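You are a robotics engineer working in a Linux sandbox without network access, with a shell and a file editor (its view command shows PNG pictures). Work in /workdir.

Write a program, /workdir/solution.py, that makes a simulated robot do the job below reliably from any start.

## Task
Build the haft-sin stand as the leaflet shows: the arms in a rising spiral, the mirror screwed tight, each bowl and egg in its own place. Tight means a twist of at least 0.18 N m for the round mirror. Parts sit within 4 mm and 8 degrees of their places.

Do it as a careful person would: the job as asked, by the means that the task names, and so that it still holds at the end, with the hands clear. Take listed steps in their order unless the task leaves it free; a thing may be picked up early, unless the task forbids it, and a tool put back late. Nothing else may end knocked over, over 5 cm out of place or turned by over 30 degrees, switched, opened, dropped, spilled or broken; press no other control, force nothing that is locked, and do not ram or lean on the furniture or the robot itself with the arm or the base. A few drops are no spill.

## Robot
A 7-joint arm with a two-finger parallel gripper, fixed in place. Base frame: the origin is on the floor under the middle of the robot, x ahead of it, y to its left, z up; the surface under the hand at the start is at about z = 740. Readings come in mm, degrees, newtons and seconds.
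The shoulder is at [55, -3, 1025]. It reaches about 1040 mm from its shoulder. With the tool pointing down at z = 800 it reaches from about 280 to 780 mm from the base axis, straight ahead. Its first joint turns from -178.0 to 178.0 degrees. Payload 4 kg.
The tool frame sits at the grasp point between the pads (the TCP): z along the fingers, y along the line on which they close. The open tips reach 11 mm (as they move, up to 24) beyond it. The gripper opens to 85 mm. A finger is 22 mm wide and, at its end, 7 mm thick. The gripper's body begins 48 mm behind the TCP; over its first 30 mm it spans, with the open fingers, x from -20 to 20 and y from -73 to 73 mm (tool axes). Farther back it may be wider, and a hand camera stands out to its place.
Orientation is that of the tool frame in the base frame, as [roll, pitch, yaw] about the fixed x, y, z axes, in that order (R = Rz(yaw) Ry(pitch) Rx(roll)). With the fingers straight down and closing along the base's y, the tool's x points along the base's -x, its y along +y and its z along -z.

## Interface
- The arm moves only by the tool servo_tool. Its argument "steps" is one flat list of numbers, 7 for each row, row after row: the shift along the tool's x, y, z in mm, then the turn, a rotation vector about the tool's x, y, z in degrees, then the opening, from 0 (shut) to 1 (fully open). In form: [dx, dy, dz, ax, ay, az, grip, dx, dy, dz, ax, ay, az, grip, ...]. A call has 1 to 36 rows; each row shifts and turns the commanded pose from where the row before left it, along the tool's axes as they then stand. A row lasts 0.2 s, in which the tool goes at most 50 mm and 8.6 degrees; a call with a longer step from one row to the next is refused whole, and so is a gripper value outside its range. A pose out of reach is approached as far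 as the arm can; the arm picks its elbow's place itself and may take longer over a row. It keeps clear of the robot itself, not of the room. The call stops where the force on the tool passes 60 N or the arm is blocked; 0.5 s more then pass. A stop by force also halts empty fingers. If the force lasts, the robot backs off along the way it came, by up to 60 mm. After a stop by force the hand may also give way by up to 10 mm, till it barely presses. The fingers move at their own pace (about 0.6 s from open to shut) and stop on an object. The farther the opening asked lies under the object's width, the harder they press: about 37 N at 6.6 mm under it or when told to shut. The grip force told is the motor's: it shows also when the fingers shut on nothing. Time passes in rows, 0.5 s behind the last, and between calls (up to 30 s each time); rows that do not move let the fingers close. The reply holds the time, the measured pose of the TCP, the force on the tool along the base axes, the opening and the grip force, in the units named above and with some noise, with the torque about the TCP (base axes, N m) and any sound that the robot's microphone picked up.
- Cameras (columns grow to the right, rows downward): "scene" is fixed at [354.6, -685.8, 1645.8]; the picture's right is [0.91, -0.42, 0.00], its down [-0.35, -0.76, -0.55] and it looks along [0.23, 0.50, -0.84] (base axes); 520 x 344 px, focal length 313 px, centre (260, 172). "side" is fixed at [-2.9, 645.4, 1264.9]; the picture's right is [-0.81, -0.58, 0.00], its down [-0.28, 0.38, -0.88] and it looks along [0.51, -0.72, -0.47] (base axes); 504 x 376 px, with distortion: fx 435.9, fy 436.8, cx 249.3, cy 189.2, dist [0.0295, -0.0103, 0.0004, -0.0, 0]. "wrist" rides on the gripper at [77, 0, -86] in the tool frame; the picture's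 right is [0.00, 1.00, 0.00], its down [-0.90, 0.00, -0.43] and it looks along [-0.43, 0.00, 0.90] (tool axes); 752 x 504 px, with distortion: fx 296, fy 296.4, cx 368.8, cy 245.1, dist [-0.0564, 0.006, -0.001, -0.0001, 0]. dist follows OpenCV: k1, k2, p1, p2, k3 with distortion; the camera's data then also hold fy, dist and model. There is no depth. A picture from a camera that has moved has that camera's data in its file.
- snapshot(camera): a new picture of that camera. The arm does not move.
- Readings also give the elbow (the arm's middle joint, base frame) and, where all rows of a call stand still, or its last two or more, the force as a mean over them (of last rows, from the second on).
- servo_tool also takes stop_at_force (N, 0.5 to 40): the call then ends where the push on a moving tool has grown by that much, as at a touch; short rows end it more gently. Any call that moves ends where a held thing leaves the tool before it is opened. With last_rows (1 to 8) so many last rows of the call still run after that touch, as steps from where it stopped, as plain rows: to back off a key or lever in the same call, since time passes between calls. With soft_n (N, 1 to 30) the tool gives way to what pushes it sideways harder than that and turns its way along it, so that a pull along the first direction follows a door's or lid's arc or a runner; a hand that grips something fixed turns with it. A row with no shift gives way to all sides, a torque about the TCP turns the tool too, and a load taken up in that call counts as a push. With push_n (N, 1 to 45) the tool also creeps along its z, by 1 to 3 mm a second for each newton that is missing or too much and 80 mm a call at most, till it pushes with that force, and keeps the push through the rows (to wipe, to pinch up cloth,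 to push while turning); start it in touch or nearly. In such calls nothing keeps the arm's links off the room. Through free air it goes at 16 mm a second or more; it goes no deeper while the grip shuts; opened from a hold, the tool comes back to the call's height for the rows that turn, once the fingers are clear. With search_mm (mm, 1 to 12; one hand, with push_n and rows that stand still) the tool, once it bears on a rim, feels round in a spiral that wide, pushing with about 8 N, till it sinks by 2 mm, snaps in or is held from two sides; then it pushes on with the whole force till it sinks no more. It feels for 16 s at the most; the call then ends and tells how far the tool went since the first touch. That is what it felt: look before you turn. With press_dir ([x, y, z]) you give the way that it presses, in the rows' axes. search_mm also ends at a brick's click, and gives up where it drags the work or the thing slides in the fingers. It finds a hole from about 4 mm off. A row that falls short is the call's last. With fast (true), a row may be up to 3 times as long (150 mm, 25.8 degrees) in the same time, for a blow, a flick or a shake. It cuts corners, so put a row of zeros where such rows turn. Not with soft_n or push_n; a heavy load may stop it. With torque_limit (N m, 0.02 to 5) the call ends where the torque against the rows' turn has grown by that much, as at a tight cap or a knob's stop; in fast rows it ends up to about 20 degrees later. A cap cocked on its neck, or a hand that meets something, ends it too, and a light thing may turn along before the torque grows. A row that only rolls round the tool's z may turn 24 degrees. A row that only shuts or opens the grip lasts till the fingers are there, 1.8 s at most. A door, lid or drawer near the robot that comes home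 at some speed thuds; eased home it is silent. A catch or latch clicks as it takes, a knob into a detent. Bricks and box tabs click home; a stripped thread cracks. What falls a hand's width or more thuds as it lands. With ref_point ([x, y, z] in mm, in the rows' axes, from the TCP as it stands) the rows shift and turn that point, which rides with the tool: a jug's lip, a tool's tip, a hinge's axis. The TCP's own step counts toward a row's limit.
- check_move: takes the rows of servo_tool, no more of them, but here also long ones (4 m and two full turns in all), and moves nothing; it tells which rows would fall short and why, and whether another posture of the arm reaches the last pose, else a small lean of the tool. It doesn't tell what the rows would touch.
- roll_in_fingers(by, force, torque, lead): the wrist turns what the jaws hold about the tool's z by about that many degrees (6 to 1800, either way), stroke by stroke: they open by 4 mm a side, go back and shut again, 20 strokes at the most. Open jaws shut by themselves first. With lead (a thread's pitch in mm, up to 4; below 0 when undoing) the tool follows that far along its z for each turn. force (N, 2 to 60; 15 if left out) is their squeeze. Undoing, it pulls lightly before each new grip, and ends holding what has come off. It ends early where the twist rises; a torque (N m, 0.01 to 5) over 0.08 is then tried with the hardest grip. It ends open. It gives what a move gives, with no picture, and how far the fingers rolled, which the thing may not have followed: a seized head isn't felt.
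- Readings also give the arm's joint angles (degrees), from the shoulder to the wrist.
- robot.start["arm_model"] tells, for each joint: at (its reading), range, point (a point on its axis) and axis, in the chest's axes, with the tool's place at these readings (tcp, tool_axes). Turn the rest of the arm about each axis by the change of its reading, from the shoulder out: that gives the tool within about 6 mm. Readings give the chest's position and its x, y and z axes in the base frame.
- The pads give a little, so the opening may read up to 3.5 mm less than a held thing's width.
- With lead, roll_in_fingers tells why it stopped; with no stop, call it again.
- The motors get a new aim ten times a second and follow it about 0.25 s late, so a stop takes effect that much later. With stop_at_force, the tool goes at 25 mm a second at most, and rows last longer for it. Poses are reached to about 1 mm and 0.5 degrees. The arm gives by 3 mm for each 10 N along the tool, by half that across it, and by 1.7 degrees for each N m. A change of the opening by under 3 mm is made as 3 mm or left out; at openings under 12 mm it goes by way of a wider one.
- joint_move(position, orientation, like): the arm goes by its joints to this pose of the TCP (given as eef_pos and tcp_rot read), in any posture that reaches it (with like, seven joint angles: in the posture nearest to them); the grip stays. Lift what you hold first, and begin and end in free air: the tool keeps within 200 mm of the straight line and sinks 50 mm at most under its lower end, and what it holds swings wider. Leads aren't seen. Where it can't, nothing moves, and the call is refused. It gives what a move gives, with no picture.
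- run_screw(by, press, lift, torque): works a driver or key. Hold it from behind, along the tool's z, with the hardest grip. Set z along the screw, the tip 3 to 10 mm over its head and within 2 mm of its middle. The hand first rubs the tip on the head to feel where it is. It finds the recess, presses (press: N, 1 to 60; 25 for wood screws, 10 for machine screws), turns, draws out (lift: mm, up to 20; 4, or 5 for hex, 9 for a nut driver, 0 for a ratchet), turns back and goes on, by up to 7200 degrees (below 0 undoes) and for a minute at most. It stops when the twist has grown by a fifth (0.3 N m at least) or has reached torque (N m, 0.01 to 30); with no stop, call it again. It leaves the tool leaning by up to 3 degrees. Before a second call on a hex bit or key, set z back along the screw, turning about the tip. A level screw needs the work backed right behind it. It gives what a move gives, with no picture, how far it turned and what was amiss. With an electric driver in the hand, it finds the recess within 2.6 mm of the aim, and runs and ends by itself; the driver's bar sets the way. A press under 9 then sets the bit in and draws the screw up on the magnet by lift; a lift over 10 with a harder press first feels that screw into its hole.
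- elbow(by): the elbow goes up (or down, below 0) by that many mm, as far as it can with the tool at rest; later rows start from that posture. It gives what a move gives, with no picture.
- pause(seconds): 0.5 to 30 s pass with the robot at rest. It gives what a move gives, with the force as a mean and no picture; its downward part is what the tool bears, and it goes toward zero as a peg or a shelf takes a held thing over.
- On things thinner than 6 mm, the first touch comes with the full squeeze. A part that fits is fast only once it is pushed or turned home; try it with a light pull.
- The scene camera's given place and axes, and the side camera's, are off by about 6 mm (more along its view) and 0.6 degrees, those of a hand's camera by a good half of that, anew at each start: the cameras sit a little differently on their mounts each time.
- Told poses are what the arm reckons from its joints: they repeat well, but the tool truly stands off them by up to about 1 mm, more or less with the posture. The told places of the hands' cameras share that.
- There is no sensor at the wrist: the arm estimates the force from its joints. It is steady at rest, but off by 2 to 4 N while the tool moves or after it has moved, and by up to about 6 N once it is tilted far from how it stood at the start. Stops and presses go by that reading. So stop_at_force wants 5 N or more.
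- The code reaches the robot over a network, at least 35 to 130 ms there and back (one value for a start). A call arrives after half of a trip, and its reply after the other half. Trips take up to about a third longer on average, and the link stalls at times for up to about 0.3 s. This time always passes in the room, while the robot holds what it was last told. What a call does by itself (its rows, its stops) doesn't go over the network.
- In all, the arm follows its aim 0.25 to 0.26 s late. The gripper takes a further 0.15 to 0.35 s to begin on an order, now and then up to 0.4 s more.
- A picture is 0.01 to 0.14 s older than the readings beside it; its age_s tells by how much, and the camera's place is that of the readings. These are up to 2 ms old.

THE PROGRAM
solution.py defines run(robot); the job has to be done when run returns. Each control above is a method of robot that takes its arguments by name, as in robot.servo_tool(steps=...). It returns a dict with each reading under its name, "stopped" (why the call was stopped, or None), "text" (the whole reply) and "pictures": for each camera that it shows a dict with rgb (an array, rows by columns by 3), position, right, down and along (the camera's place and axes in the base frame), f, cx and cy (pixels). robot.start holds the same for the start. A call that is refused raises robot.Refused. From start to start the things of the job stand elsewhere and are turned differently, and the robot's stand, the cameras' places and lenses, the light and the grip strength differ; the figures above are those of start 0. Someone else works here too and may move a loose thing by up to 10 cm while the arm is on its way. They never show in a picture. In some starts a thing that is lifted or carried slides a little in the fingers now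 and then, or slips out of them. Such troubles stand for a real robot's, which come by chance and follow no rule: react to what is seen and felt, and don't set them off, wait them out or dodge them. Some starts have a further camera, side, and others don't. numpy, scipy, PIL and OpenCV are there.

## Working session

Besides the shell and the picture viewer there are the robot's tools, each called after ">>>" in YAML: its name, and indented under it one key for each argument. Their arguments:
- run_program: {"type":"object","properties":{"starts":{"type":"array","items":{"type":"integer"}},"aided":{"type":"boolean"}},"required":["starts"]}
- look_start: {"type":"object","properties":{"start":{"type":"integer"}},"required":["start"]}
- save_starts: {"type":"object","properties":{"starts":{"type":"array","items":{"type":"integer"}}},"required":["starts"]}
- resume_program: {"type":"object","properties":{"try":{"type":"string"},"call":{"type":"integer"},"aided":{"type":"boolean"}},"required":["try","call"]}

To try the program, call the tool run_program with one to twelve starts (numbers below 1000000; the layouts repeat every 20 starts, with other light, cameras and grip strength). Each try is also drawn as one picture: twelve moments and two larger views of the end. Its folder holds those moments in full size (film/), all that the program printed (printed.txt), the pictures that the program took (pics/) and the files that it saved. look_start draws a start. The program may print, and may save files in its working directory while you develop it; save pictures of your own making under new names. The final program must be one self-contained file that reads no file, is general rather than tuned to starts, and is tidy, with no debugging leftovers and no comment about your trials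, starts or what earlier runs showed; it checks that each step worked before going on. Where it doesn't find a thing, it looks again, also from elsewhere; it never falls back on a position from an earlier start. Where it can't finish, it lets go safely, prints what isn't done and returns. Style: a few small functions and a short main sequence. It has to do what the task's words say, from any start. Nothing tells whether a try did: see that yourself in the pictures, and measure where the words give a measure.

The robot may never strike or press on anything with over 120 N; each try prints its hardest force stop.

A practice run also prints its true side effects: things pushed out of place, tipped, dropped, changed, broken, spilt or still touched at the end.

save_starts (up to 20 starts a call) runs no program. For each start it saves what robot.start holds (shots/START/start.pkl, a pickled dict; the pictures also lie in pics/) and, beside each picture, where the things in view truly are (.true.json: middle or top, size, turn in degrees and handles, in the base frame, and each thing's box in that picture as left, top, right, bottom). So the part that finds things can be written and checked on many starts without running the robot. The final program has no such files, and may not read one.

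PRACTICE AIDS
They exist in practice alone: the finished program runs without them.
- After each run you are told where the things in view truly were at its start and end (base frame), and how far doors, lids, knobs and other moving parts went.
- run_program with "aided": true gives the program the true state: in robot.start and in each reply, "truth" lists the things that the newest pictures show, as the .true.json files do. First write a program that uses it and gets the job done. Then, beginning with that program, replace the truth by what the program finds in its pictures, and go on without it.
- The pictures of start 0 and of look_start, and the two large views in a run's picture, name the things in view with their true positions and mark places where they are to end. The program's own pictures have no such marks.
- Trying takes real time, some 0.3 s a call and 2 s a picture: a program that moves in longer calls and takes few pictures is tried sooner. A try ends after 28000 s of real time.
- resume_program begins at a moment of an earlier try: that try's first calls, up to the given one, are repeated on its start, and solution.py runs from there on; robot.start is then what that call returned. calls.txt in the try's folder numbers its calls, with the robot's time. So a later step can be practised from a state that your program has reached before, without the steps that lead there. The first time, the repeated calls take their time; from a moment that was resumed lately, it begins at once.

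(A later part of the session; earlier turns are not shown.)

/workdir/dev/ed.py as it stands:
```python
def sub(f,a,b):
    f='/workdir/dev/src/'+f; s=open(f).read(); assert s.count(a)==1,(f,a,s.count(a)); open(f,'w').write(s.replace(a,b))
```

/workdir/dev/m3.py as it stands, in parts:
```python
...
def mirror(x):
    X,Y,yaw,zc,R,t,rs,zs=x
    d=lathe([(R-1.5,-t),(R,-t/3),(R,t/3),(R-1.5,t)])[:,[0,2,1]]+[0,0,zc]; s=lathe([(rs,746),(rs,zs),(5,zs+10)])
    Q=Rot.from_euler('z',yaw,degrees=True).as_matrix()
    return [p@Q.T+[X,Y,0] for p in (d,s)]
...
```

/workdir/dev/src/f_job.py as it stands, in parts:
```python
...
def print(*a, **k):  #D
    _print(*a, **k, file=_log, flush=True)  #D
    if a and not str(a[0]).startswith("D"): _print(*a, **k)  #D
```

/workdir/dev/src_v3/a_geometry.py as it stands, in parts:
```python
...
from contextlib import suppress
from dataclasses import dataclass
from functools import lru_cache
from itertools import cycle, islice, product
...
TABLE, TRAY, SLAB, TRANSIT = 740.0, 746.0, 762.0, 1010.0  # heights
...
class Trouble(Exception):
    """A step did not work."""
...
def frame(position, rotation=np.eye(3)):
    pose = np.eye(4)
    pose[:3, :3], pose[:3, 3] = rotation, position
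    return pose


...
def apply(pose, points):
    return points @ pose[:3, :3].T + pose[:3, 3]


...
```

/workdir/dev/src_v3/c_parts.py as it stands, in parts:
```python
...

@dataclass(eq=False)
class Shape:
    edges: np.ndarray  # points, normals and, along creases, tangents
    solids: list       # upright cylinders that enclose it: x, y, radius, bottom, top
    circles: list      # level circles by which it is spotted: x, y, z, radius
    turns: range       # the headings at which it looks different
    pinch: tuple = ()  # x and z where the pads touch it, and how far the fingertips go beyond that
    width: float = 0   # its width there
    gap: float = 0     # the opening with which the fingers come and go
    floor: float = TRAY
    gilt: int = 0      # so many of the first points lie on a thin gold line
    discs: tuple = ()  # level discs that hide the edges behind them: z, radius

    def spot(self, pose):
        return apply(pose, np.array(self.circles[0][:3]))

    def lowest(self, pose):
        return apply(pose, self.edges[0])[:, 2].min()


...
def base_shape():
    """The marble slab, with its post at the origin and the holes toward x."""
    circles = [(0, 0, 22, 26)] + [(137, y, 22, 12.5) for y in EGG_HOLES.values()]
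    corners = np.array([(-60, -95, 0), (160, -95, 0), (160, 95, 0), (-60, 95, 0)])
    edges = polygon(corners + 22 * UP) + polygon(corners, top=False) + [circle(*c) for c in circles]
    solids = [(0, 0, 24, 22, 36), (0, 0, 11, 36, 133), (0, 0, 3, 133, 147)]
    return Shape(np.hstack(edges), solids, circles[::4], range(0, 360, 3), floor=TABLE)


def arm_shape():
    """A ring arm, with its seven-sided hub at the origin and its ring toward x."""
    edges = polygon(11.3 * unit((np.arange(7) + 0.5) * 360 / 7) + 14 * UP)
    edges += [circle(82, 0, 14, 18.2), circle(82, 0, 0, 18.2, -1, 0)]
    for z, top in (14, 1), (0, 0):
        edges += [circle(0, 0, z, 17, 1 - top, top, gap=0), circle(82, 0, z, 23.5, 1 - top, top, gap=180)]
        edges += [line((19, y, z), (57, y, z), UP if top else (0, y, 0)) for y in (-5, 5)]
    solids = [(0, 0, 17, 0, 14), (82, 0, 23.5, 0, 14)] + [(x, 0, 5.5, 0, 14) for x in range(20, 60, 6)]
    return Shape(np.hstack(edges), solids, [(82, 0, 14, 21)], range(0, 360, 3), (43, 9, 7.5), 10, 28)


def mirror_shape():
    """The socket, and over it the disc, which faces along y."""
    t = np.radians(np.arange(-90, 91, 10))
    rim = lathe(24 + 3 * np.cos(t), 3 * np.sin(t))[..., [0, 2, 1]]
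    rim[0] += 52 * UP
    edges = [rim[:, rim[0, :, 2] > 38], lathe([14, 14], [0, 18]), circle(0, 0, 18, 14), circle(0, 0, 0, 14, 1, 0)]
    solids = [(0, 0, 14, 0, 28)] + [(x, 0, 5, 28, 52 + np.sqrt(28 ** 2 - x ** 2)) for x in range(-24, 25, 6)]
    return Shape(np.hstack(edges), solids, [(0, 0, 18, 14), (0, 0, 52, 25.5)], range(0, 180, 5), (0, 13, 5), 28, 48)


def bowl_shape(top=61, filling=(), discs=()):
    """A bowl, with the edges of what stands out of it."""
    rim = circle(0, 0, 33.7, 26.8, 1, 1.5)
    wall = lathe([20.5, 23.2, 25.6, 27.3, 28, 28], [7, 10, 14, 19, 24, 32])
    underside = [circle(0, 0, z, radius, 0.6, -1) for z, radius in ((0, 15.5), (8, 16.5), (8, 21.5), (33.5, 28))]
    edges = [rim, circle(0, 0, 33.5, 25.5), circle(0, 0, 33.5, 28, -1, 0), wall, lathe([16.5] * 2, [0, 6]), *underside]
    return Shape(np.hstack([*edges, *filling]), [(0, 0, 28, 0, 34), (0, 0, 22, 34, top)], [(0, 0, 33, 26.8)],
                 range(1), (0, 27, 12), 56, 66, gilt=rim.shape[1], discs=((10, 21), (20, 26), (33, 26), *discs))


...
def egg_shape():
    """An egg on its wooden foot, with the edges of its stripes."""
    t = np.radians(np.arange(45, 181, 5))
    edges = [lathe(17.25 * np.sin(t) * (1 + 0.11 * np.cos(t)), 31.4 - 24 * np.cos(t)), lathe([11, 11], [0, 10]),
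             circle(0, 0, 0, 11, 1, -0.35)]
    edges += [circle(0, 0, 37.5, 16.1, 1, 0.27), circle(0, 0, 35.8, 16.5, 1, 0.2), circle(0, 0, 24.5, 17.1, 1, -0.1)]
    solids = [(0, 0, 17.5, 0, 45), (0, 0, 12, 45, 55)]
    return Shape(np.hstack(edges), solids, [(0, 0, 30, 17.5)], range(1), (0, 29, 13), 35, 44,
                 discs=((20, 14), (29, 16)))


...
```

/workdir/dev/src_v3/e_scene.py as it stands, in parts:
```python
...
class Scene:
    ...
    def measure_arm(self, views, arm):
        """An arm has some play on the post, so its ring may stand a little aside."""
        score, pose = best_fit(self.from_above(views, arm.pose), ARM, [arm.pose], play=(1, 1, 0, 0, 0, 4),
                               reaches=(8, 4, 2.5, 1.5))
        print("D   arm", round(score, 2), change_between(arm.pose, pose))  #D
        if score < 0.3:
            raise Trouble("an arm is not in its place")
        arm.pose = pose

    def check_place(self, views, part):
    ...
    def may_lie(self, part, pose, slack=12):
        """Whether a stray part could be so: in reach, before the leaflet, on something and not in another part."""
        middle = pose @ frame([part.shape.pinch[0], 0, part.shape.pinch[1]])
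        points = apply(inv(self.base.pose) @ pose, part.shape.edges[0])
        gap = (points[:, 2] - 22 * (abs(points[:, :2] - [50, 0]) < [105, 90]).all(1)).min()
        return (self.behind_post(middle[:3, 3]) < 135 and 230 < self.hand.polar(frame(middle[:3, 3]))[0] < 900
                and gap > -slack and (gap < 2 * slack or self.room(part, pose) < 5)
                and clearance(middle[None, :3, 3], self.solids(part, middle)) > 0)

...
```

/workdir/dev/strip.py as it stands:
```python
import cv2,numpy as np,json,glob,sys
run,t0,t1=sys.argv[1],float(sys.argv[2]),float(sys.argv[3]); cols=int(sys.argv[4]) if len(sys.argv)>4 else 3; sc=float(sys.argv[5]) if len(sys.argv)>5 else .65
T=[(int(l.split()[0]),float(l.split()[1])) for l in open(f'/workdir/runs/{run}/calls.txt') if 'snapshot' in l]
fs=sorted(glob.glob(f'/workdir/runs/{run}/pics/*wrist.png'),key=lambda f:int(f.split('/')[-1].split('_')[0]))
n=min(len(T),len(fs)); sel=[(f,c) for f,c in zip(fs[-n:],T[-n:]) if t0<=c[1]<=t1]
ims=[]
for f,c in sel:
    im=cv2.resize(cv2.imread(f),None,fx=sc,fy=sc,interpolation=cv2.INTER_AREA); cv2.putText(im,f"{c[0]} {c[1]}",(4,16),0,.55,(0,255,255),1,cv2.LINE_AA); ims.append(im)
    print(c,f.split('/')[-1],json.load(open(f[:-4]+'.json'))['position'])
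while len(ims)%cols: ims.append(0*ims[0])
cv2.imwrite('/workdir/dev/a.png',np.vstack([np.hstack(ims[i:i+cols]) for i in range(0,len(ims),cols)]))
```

View /workdir/runs/043_start82/film.png

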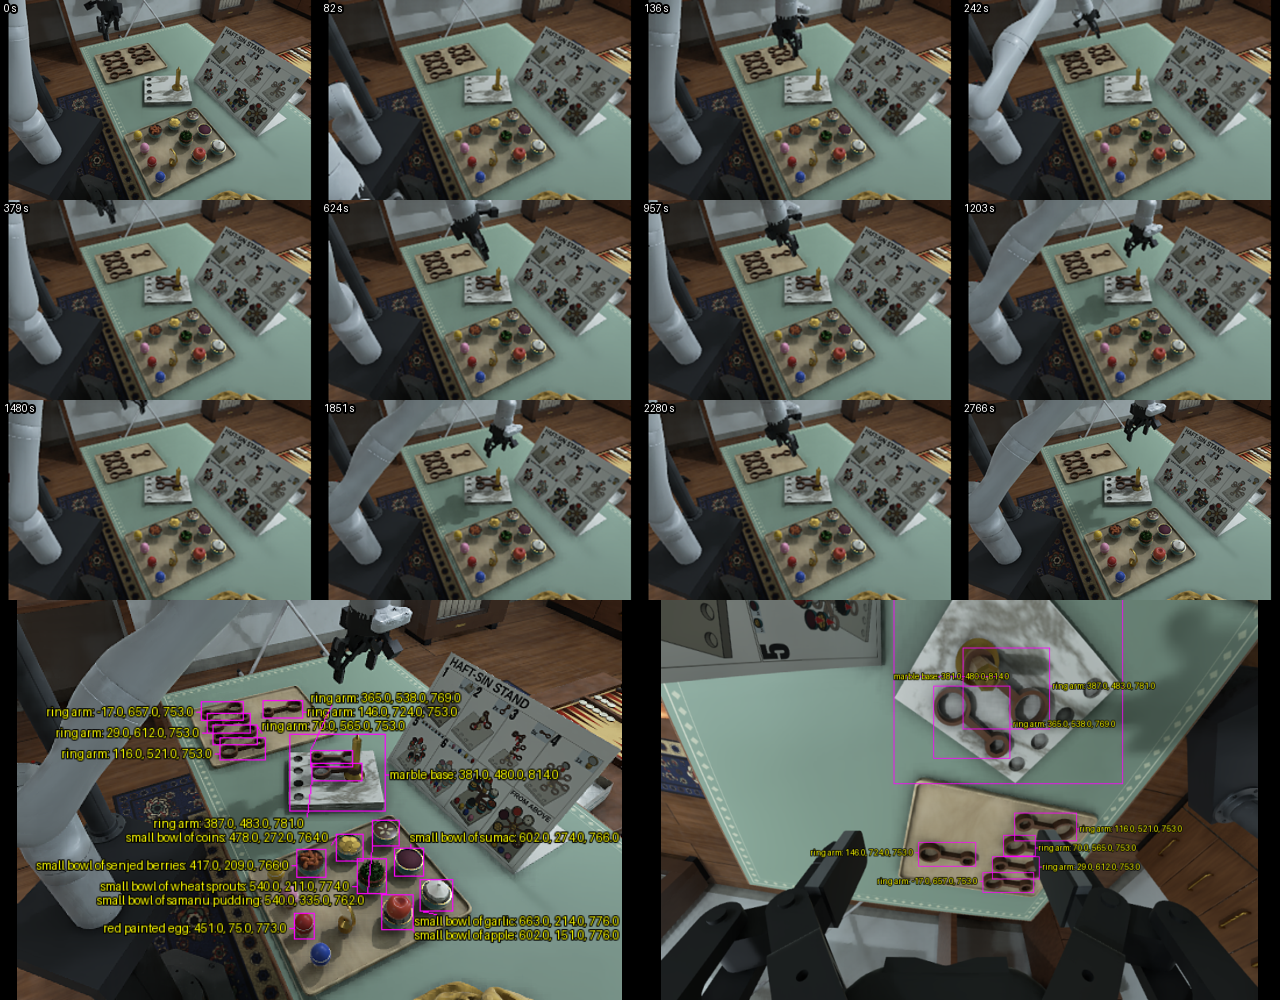

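```bash
cd /workdir; python - <<'E'
L=[l.split() for l in open('runs/043_start89/calls.txt')]
# compress
out=[];prev=None
for l in L:
    t=float(l[1])
    if 780<t<2100 and l[3]=='snapshot': out.append(f"{l[0]}:{t:.0f}")
print(' '.join(out))
E
```

```text
364:783 369:794 377:815 381:821 384:826 400:843 405:854 410:862 421:889 434:922 437:927 440:930 443:934 446:938 449:941 452:945 455:948 458:952 461:956 464:959 467:963 472:972 478:983 482:988 487:998 495:1040 502:1057 509:1075 520:1111 524:1117 527:1121 544:1142 575:1182 612:1240 648:1297 684:1354 720:1412 770:1485 806:1542 856:1616 866:1631 869:1635 872:1639 875:1643 878:1646 881:1650 884:1654 887:1658 890:1662 893:1665 896:1669 899:1673 907:1686 913:1696 917:1702 922:1711 959:1784 1012:1852 1022:1874 1025:1878 1028:1881 1031:1885 1034:1889 1037:1892 1040:1896 1043:1900 1046:1904 1049:1908 1052:1912 1055:1916 1063:1929 1069:1940 1074:1946 1079:1955 1086:2002 1092:2014 1096:2020 1102:2031 1138:2099
```

View /workdir/runs/043_start89/film.png

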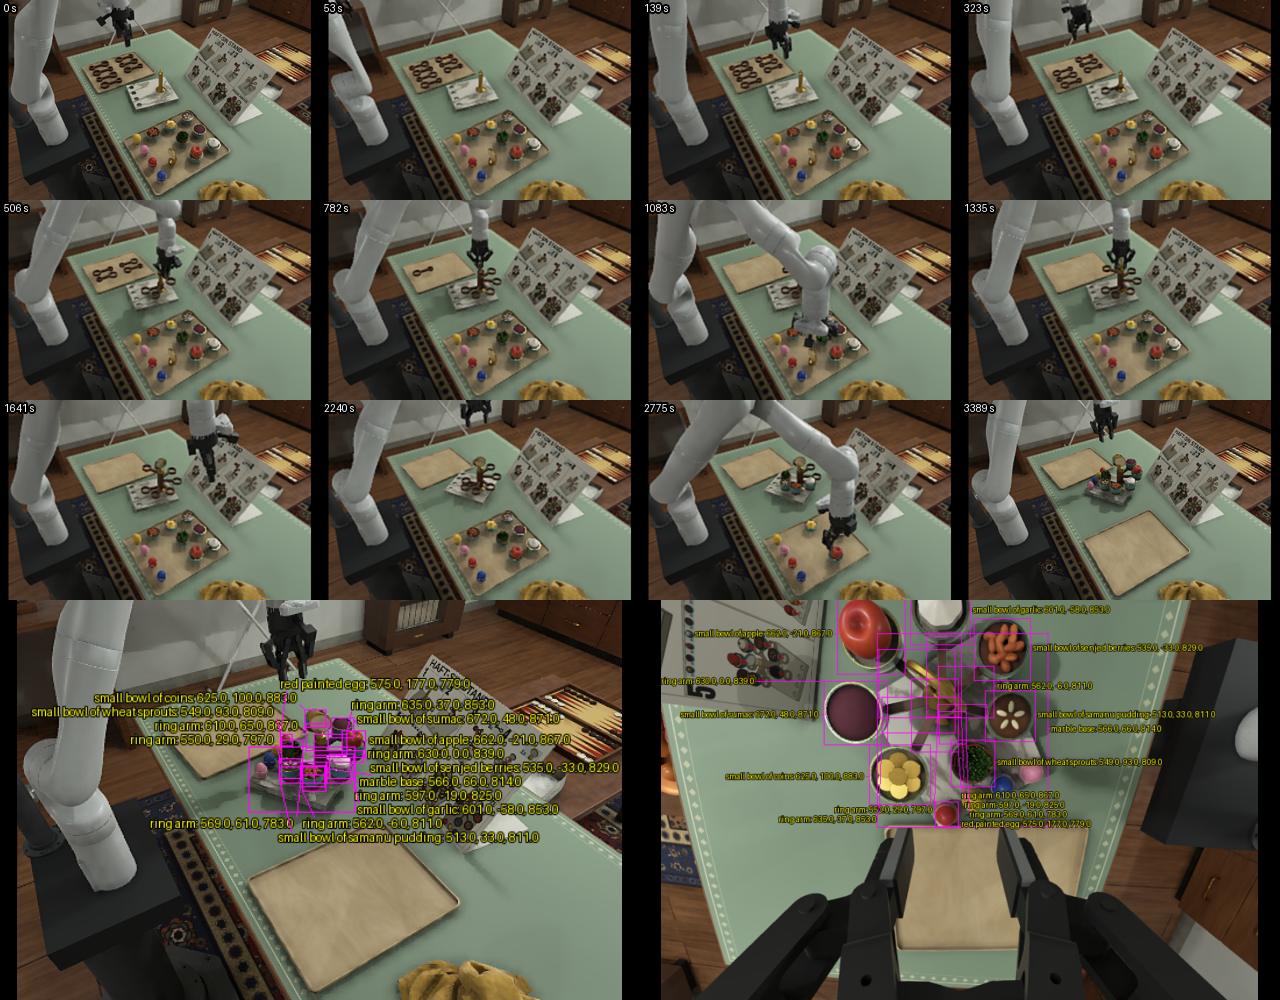

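```bash
cd /workdir; python dev/strip.py 043_start89 1130 1620 3 0.6 | tail -20; awk '$2>1412 && $2<1620' runs/043_start89/calls.txt | awk '{printf "%s", ($4=="pause"?".":$4=="servo_tool"?"S":$4=="snapshot"?"#\n":"j")}'
```

```text
(544, 1141.8) 598_wrist.png [519.6, 40.3, 1012.5]
(575, 1182.2) 629_wrist.png [662.1, -17.1, 1076.7]
(612, 1240.0) 667_wrist.png [661.6, -16.8, 1078.7]
(648, 1297.3) 704_wrist.png [661.6, -17.7, 1078.6]
(684, 1354.1) 741_wrist.png [661.7, -16.4, 1079.9]
(720, 1412.0) 778_wrist.png [661.1, -17.7, 1080.4]
(770, 1485.2) 829_wrist.png [661.9, -16.1, 1080.5]
(806, 1541.6) 865_wrist.png [661.2, -18.5, 1079.3]
(856, 1615.5) 916_wrist.png [662.0, -17.0, 1091.1]
jjjjjSSSS...S...S...S.............S...S...S...SS.#
jjjjjSSSS...S...S...S...S...S...SS.#
jjjjjSSSS.............S...S...S...S...S...S...SS.#
.SS
```

View /workdir/dev/a.png

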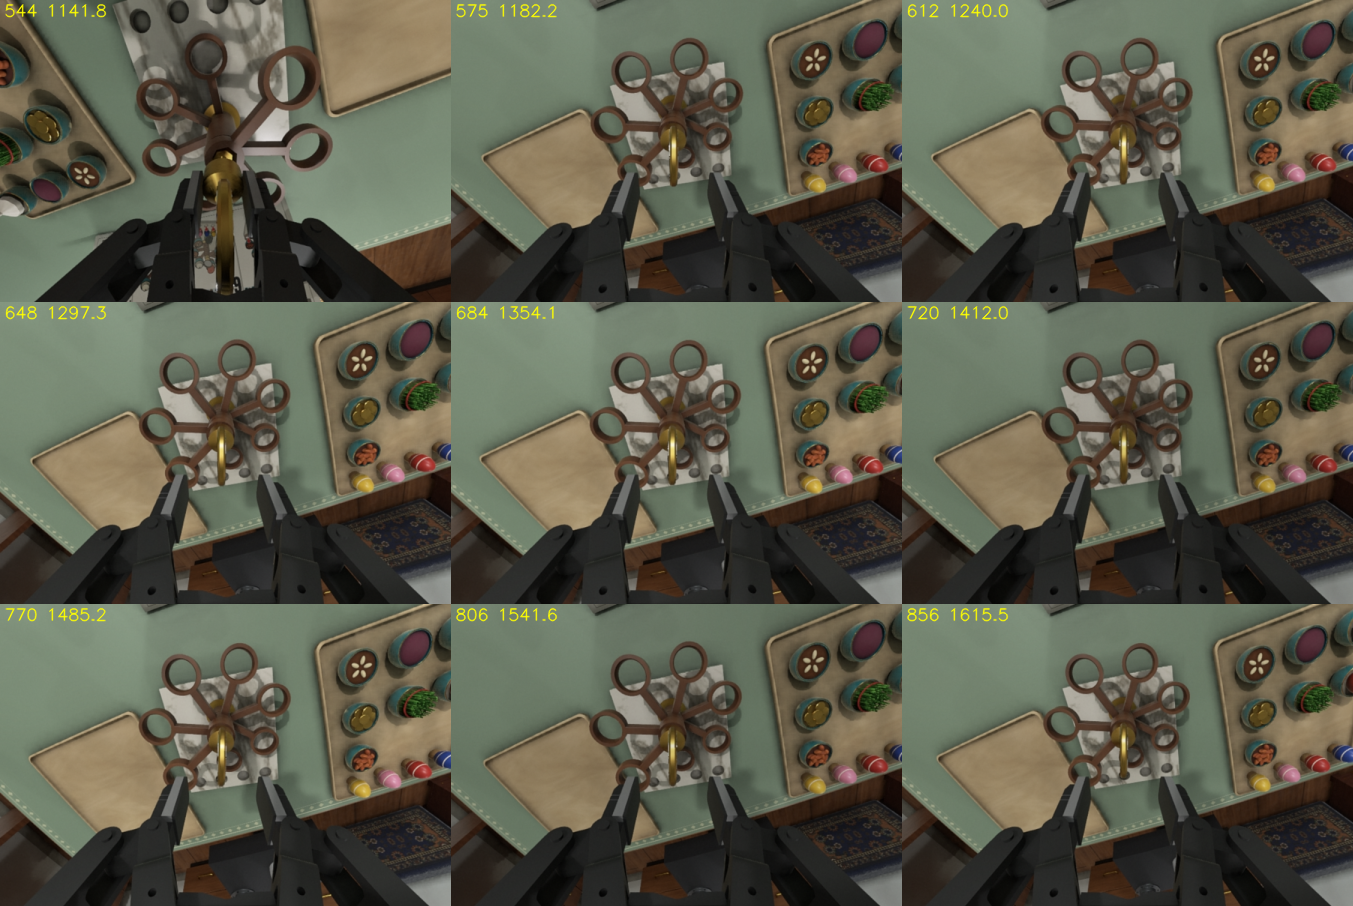

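```bash
cd /workdir; grep -A22 "pick the mirror" runs/037_start36/log.txt | cut -c1-200; python dev/strip.py 043_start89 1680 1860 3 0.6 | tail -20; python dev/strip.py 043_start89 1680 1860 3 0.6 >/dev/null; cp dev/a.png dev/b.png;  python dev/strip.py 043_start89 1925 2110 3 0.6 | tail -20; awk '$2>1711 && $2<1860' runs/043_start89/calls.txt | awk '{printf "%s", ($4=="pause"?".":$4=="servo_tool"?"S":$4=="snapshot"?"#\n":"j")}';  awk '$2>2031 && $2<2300' runs/043_start89/calls.txt | awk '{printf "%s", ($4=="pause"?".":$4=="servo_tool"?"S":$4=="snapshot"?"#\n":"j")}'
```

```text
D pick the mirror 8.9 [549.   9. 778. 180.   0. -54.] 865.3
D   locate 0.55 0.55 [ 0.3 -0.4 -0.2]
D   locate 0.57 0.55 [ 0.  -0.1  0.4]
D   locate 0.58 0.57 [ 0.  -0.  -0.3]
D   grip 27.9 37.6 [ 0.4  0.2 -0.6 -0.1 -0.2 -0. ]
D insert [677.  53. 910. 180.   0. -10.] 11.8
D   carry [850, 850, 854, 854, 854, 854, 854, 854, 863, 885, 926, 934, 934]
D   hold [0.46, 0.52] [ 0.  -0.7  1.  -0. ] 27.9
D   base 147 0.78 [-0.8  0.5  0. ] 0.78 [-0.8  0.5  0. ]
D   hover [ 0.1 -0.6  1.2 -0.3  0.2  0.4]
D   lower 1.4 [ 0.3  0.4 -1.4 -0.2  0.2  0.3] [1.3, -1.0, -0.2] True
D 0.13 D 0.07 D 0.15 D -0.01 D -0.01 D -0.02 D   mirror 0.62 [-0.5 -0.4 -3.3] z, lag, facing [878.9   1.  -76.1]
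D 0.13 D 0.04 D 0.08 D 0.10 D 0.06 D 0.10 D   mirror 0.58 [-0.9  0.  -4.7] z, lag, facing [879.1  -3.8 -79.8]
D 0.06 D 0.04 D 0.07 D 0.10 D 0.11 D 0.03 D   mirror 0.6 [-0.6  0.2 -4.6] z, lag, facing [878.6   0.8 -76.2]
D -0.00 D 0.06 D 0.09 D 0.10 D -0.03 D 0.15 D   mirror 0.6 [-0.8 -0.2 -4.1] z, lag, facing [878.4   2.5 -73.8]
D -0.04 D 0.12 D 0.17 D 0.20 D 0.00 D 0.13 D   mirror 0.59 [-0.4  0.3 -4.6] z, lag, facing [877.9   1.4 -72.3]
D 0.11 D 0.07 D 0.06 D 0.23 D 0.23 D 0.13 D -0.04 D   mirror 0.62 [-0.7  0.3 -4.4] z, lag, facing [877.   -3.7 -75.5]
D 0.06 D 0.14 D 0.07 D 0.14 D 0.12 D -0.04 D   mirror 0.61 [-0.6  0.3 -3.9] z, lag, facing [876.2   0.7 -74.6]
D 0.12 D 0.14 D 0.08 D 0.06 D 0.06 D -0.04 D   mirror 0.61 [-0.6  0.2 -4.6] z, lag, facing [876.2   0.4 -74.2]
D 0.12 D -0.06 D 0.22 D 0.23 D 0.62 D   mirror 0.62 [-0.7 -0.4 -1.7] z, lag, facing [875.1  33.6 -10.1]
D inspect 0.81 [ 0.3 -0.2  0.1]
D   arm 0.59 [-0.4 -0.4  0.   0.   0.   0.2]
D   arm 0.66 [-0.5 -0.5  0.   0.   0.   0. ]
(907, 1685.8) 968_wrist.png [561.4, 13.3, 1120.0]
(913, 1696.2) 974_wrist.png [482.9, 13.9, 1108.9]
(917, 1701.8) 978_wrist.png [607.1, 18.5, 1145.8]
(922, 1711.1) 983_wrist.png [560.4, 20.2, 1119.7]
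(959, 1784.3) 1021_wrist.png [662.1, -17.0, 1072.0]
(1012, 1852.0) 1075_wrist.png [517.9, -9.1, 1076.7]
(1063, 1929.1) 1127_wrist.png [562.1, 13.6, 1120.2]
(1069, 1939.5) 1133_wrist.png [482.1, 14.9, 1109.5]
(1074, 1945.8) 1138_wrist.png [608.0, 18.6, 1146.6]
(1079, 1955.2) 1143_wrist.png [561.9, 20.6, 1119.7]
(1086, 2002.5) 1150_wrist.png [624.8, 26.9, 1119.8]
(1092, 2013.8) 1156_wrist.png [547.1, 25.9, 1109.0]
(1096, 2019.6) 1161_wrist.png [672.0, 33.5, 1145.8]
(1102, 2031.0) 1167_wrist.png [625.0, 33.6, 1119.5]
(1138, 2099.0) 1203_wrist.png [559.0, -49.8, 1076.2]
#
jjjjjjSSSS...S...S...S...S...S...SS.#
SjSSSS...S...S...S.............S.............S...SS.#
.SSSjjjjjSSSS...S...S...S...S...S...SS.#
jjjjjjSSSS...S...S...S...S.............S...S.............SS.#
Sjjjjj.#
jjjS.#
Sjj.#
jjjj.#
.SSjjjj.#
j.#
j.#
j.#
j.#
j.#
j.#
j.#
j.#
j.#
S.#
S.#
Sj
```

View /workdir/dev/b.png

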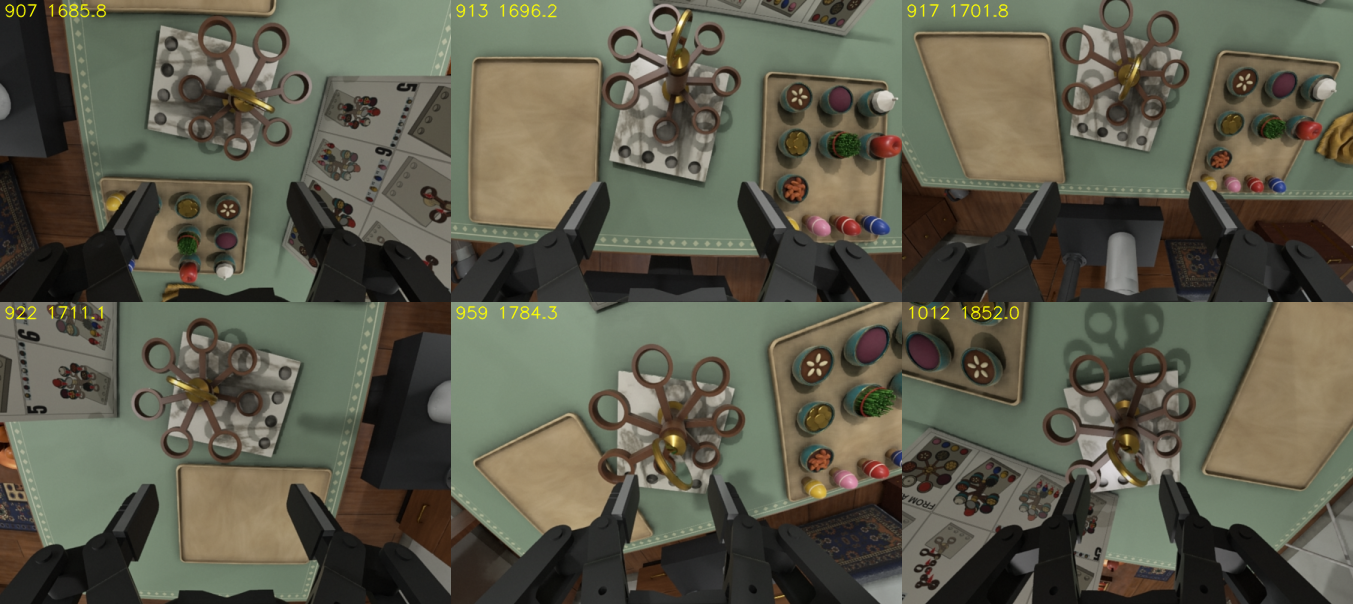

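```bash
cd /workdir/runs; python - <<'E'
import glob,re,numpy as np
for f in sorted(glob.glob('03[2-8]_*/log.txt')):
    L=[l for l in open(f) if 'lag, facing' in l]
    if not L: continue
    tw=[[float(x) for x in re.findall(r'D (-?\d\.\d\d)',l.split('D   mirror')[0])] for l in L]
    rest=[[float(x) for x in re.findall(r'-?\d+\.\d*',l.split('D   mirror')[1])] for l in L]
    allf=np.concatenate(tw[:-2]) if len(tw)>2 else [0]
    print(f[:12],len(L),'med %.2f sd %.2f'%(np.median(allf),np.std(allf)),'last',tw[-2][-3:] if len(tw)>1 else '',tw[-1],'z',[round(r[4]) for r in rest],'fit z',[round(r[4]+r[3]) for r in rest][::2],'lag',[round(r[5]) for r in rest[-2:]])
E
```

```text
036_start16/ 9 med 0.11 sd 0.06 last [0.06, -0.01, 0.15] [0.11, 0.22, 0.21, 0.23, 0.71] z [876, 876, 876, 875, 875, 874, 873, 872, 872] fit z [876, 875, 874, 873, 873] lag [-2, 31]
036_start5/l 9 med 0.12 sd 0.09 last [0.18, 0.1, 0.23] [0.01, 0.25, 0.51, 0.72] z [877, 877, 877, 877, 876, 876, 875, 874, 874] fit z [878, 877, 875, 874, 875] lag [1, 32]
036_start9/l 9 med 0.08 sd 0.05 last [0.13, -0.01, 0.14] [0.2, 0.11, 0.44, 0.44, 0.58] z [878, 878, 877, 876, 875, 875, 874, 873, 874] fit z [877, 876, 875, 875, 874] lag [0, 33]
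037_start36/ 9 med 0.08 sd 0.07 last [0.06, 0.06, -0.04] [0.12, -0.06, 0.22, 0.23, 0.62] z [879, 879, 879, 878, 878, 877, 876, 876, 875] fit z [876, 874, 873, 872, 873] lag [0, 34]
037_start37/ 9 med 0.01 sd 0.10 last [0.06, 0.04, 0.06] [-0.02, 0.1, 0.13, 0.41, 0.27, 0.4, 0.51] z [875, 875, 874, 874, 874, 873, 872, 872, 872] fit z [876, 875, 873, 872, 873] lag [0, 32]
037_start38/ 9 med -0.09 sd 0.08 last [-0.07, -0.11, -0.15] [-0.12, -0.03, 0.04, 0.36] z [875, 875, 875, 874, 874, 873, 873, 872, 872] fit z [877, 876, 875, 874, 873] lag [0, 32]
037_start39/ 9 med -0.14 sd 0.06 last [-0.2, -0.18, -0.2] [-0.04, 0.0, -0.02, 0.12, 0.2, 0.24, 0.27] z [879, 878, 878, 877, 876, 875, 874, 873, 874] fit z [876, 875, 874, 874, 874] lag [0, 32]
038_start62/ 9 med -0.05 sd 0.06 last [-0.14, -0.03, -0.17] [-0.17, -0.08, -0.01, 0.46] z [877, 876, 876, 876, 875, 874, 873, 873, 873] fit z [878, 877, 875, 875, 874] lag [-1, 32]
038_start63/ 9 med 0.07 sd 0.06 last [0.17, 0.08, 0.14] [0.15, 0.16, 0.49] z [878, 878, 878, 877, 876, 876, 874, 873, 872] fit z [878, 876, 875, 874, 874] lag [-1, 31]
038_start65/ 9 med 0.03 sd 0.08 last [0.06, -0.04, 0.21] [-0.02, 0.07, 0.11, 0.4, 0.54] z [877, 877, 876, 876, 876, 876, 876, 876, 876] fit z [877, 877, 876, 876, 874] lag [1, 34]
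038_start66/ 9 med -0.01 sd 0.07 last [0.02, -0.04, -0.18] [0.02, -0.12, -0.04, 0.16, 0.35, 0.38, 0.52] z [878, 878, 877, 876, 874, 874, 873, 872, 873] fit z [877, 876, 875, 874, 874] lag [-1, 32]
038_start67/ 9 med 0.11 sd 0.07 last [0.0, 0.09, 0.03] [0.03, 0.07, 0.07, 0.44, 0.34, 0.47, 0.62] z [876, 876, 875, 875, 874, 873, 873, 872, 873] fit z [876, 876, 875, 874, 873] lag [1, 32]
038_start68/ 10 med 0.22 sd 0.10 last [0.29, 0.33, 0.49] [0.26, 0.91] z [877, 878, 877, 876, 876, 875, 874, 873, 873, 873] fit z [877, 876, 876, 875, 873] lag [30, 32]
038_start70/ 9 med 0.10 sd 0.08 last [0.01, -0.03, 0.05] [0.14, 0.05, 0.29, 0.35, 0.22, 0.64] z [876, 876, 876, 875, 874, 873, 873, 872, 873] fit z [877, 876, 876, 875, 874] lag [0, 32]
```

```bash
cd /workdir/dev; cp -r src src_v4; python - <<'E'
from ed import sub
# ---- parts
sub('a_geometry.py','from dataclasses import dataclass\n','from dataclasses import dataclass, replace\n')
sub('c_parts.py','''@dataclass(eq=False)
class Shape:''','''@dataclass
class Pinch:
    """A place at which the pads can take a part."""
    x: float
    z: float
    depth: float  # how far the fingertips go beyond it
    width: float
    gap: float    # the opening with which the fingers come and go


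@dataclass(eq=False)
class Shape:''')
sub('c_parts.py','''    pinch: tuple = ()  # x and z where the pads touch it, and how far the fingertips go beyond that
    width: float = 0   # its width there
    gap: float = 0     # the opening with which the fingers come and go
''','''    pinches: list      # the usual one first
''')
sub('c_parts.py','''    def spot(self, pose):
        return apply(pose, np.array(self.circles[0][:3]))
''','''    def spot(self, pose):
        return apply(pose, np.array(self.circles[0][:3]))

    def middle(self, pose):
        return pose @ frame([self.pinches[0].x, 0, self.pinches[0].z])
''')
sub('c_parts.py','circles[::4], range(0, 360, 3), floor=TABLE)','circles[::4], range(0, 360, 3), [], floor=TABLE)')
sub('c_parts.py','''    return Shape(np.hstack(edges), solids, [(82, 0, 14, 21)], range(0, 360, 3), (43, 9, 7.5), 10, 28)''',
'''    pinches = [Pinch(43, 9, 7.5, 10, 28), Pinch(82, 8, 6, 47, 59), Pinch(0, 8, 6, 34, 46)]
    return Shape(np.hstack(edges), solids, [(82, 0, 14, 21)], range(0, 360, 3), pinches)''')
sub('c_parts.py','''    return Shape(np.hstack(edges), solids, [(0, 0, 18, 14), (0, 0, 52, 25.5)], range(0, 180, 5), (0, 13, 5), 28, 48)''',
'''    pinches = [Pinch(0, 13, 5, 28, 48), Pinch(0, 52, 5, 54, 68)]
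    return Shape(np.hstack(edges), solids, [(0, 0, 18, 14), (0, 0, 52, 25.5)], range(0, 180, 5), pinches)''')
sub('c_parts.py','''                 range(1), (0, 27, 12), 56, 66, gilt=rim.shape[1], discs=((10, 21), (20, 26), (33, 26), *discs))''',
'''                 range(1), [Pinch(0, 27, 12, 56, 66)], gilt=rim.shape[1], discs=((10, 21), (20, 26), (33, 26), *discs))''')
sub('c_parts.py','range(1), (0, 29, 13), 35, 44,\n','range(1), [Pinch(0, 29, 13, 35, 44)],\n')
# ---- scene
sub('e_scene.py','middle = pose @ frame([part.shape.pinch[0], 0, part.shape.pinch[1]])','middle = part.shape.middle(pose)')
sub('e_scene.py','''        """An arm has some play on the post, so its ring may stand a little aside."""''',
'''        """An arm has some play on the post, and the top one can tip off it until the mirror is on."""''')
sub('e_scene.py','''        if score < 0.3:
            raise Trouble("an arm is not in its place")
        arm.pose = pose
''','''        if score > 0.3:
            arm.pose = pose
        elif arm is self.arms[-1] and not self.mirror.placed:
            arm.placed = False
''')
E
grep -n "pinch\|\.width\|\.gap\|held\|grasp(" src/f_job.py | grep -v "#D" | cut -c1-150 | wc -l
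```

```text
43
```

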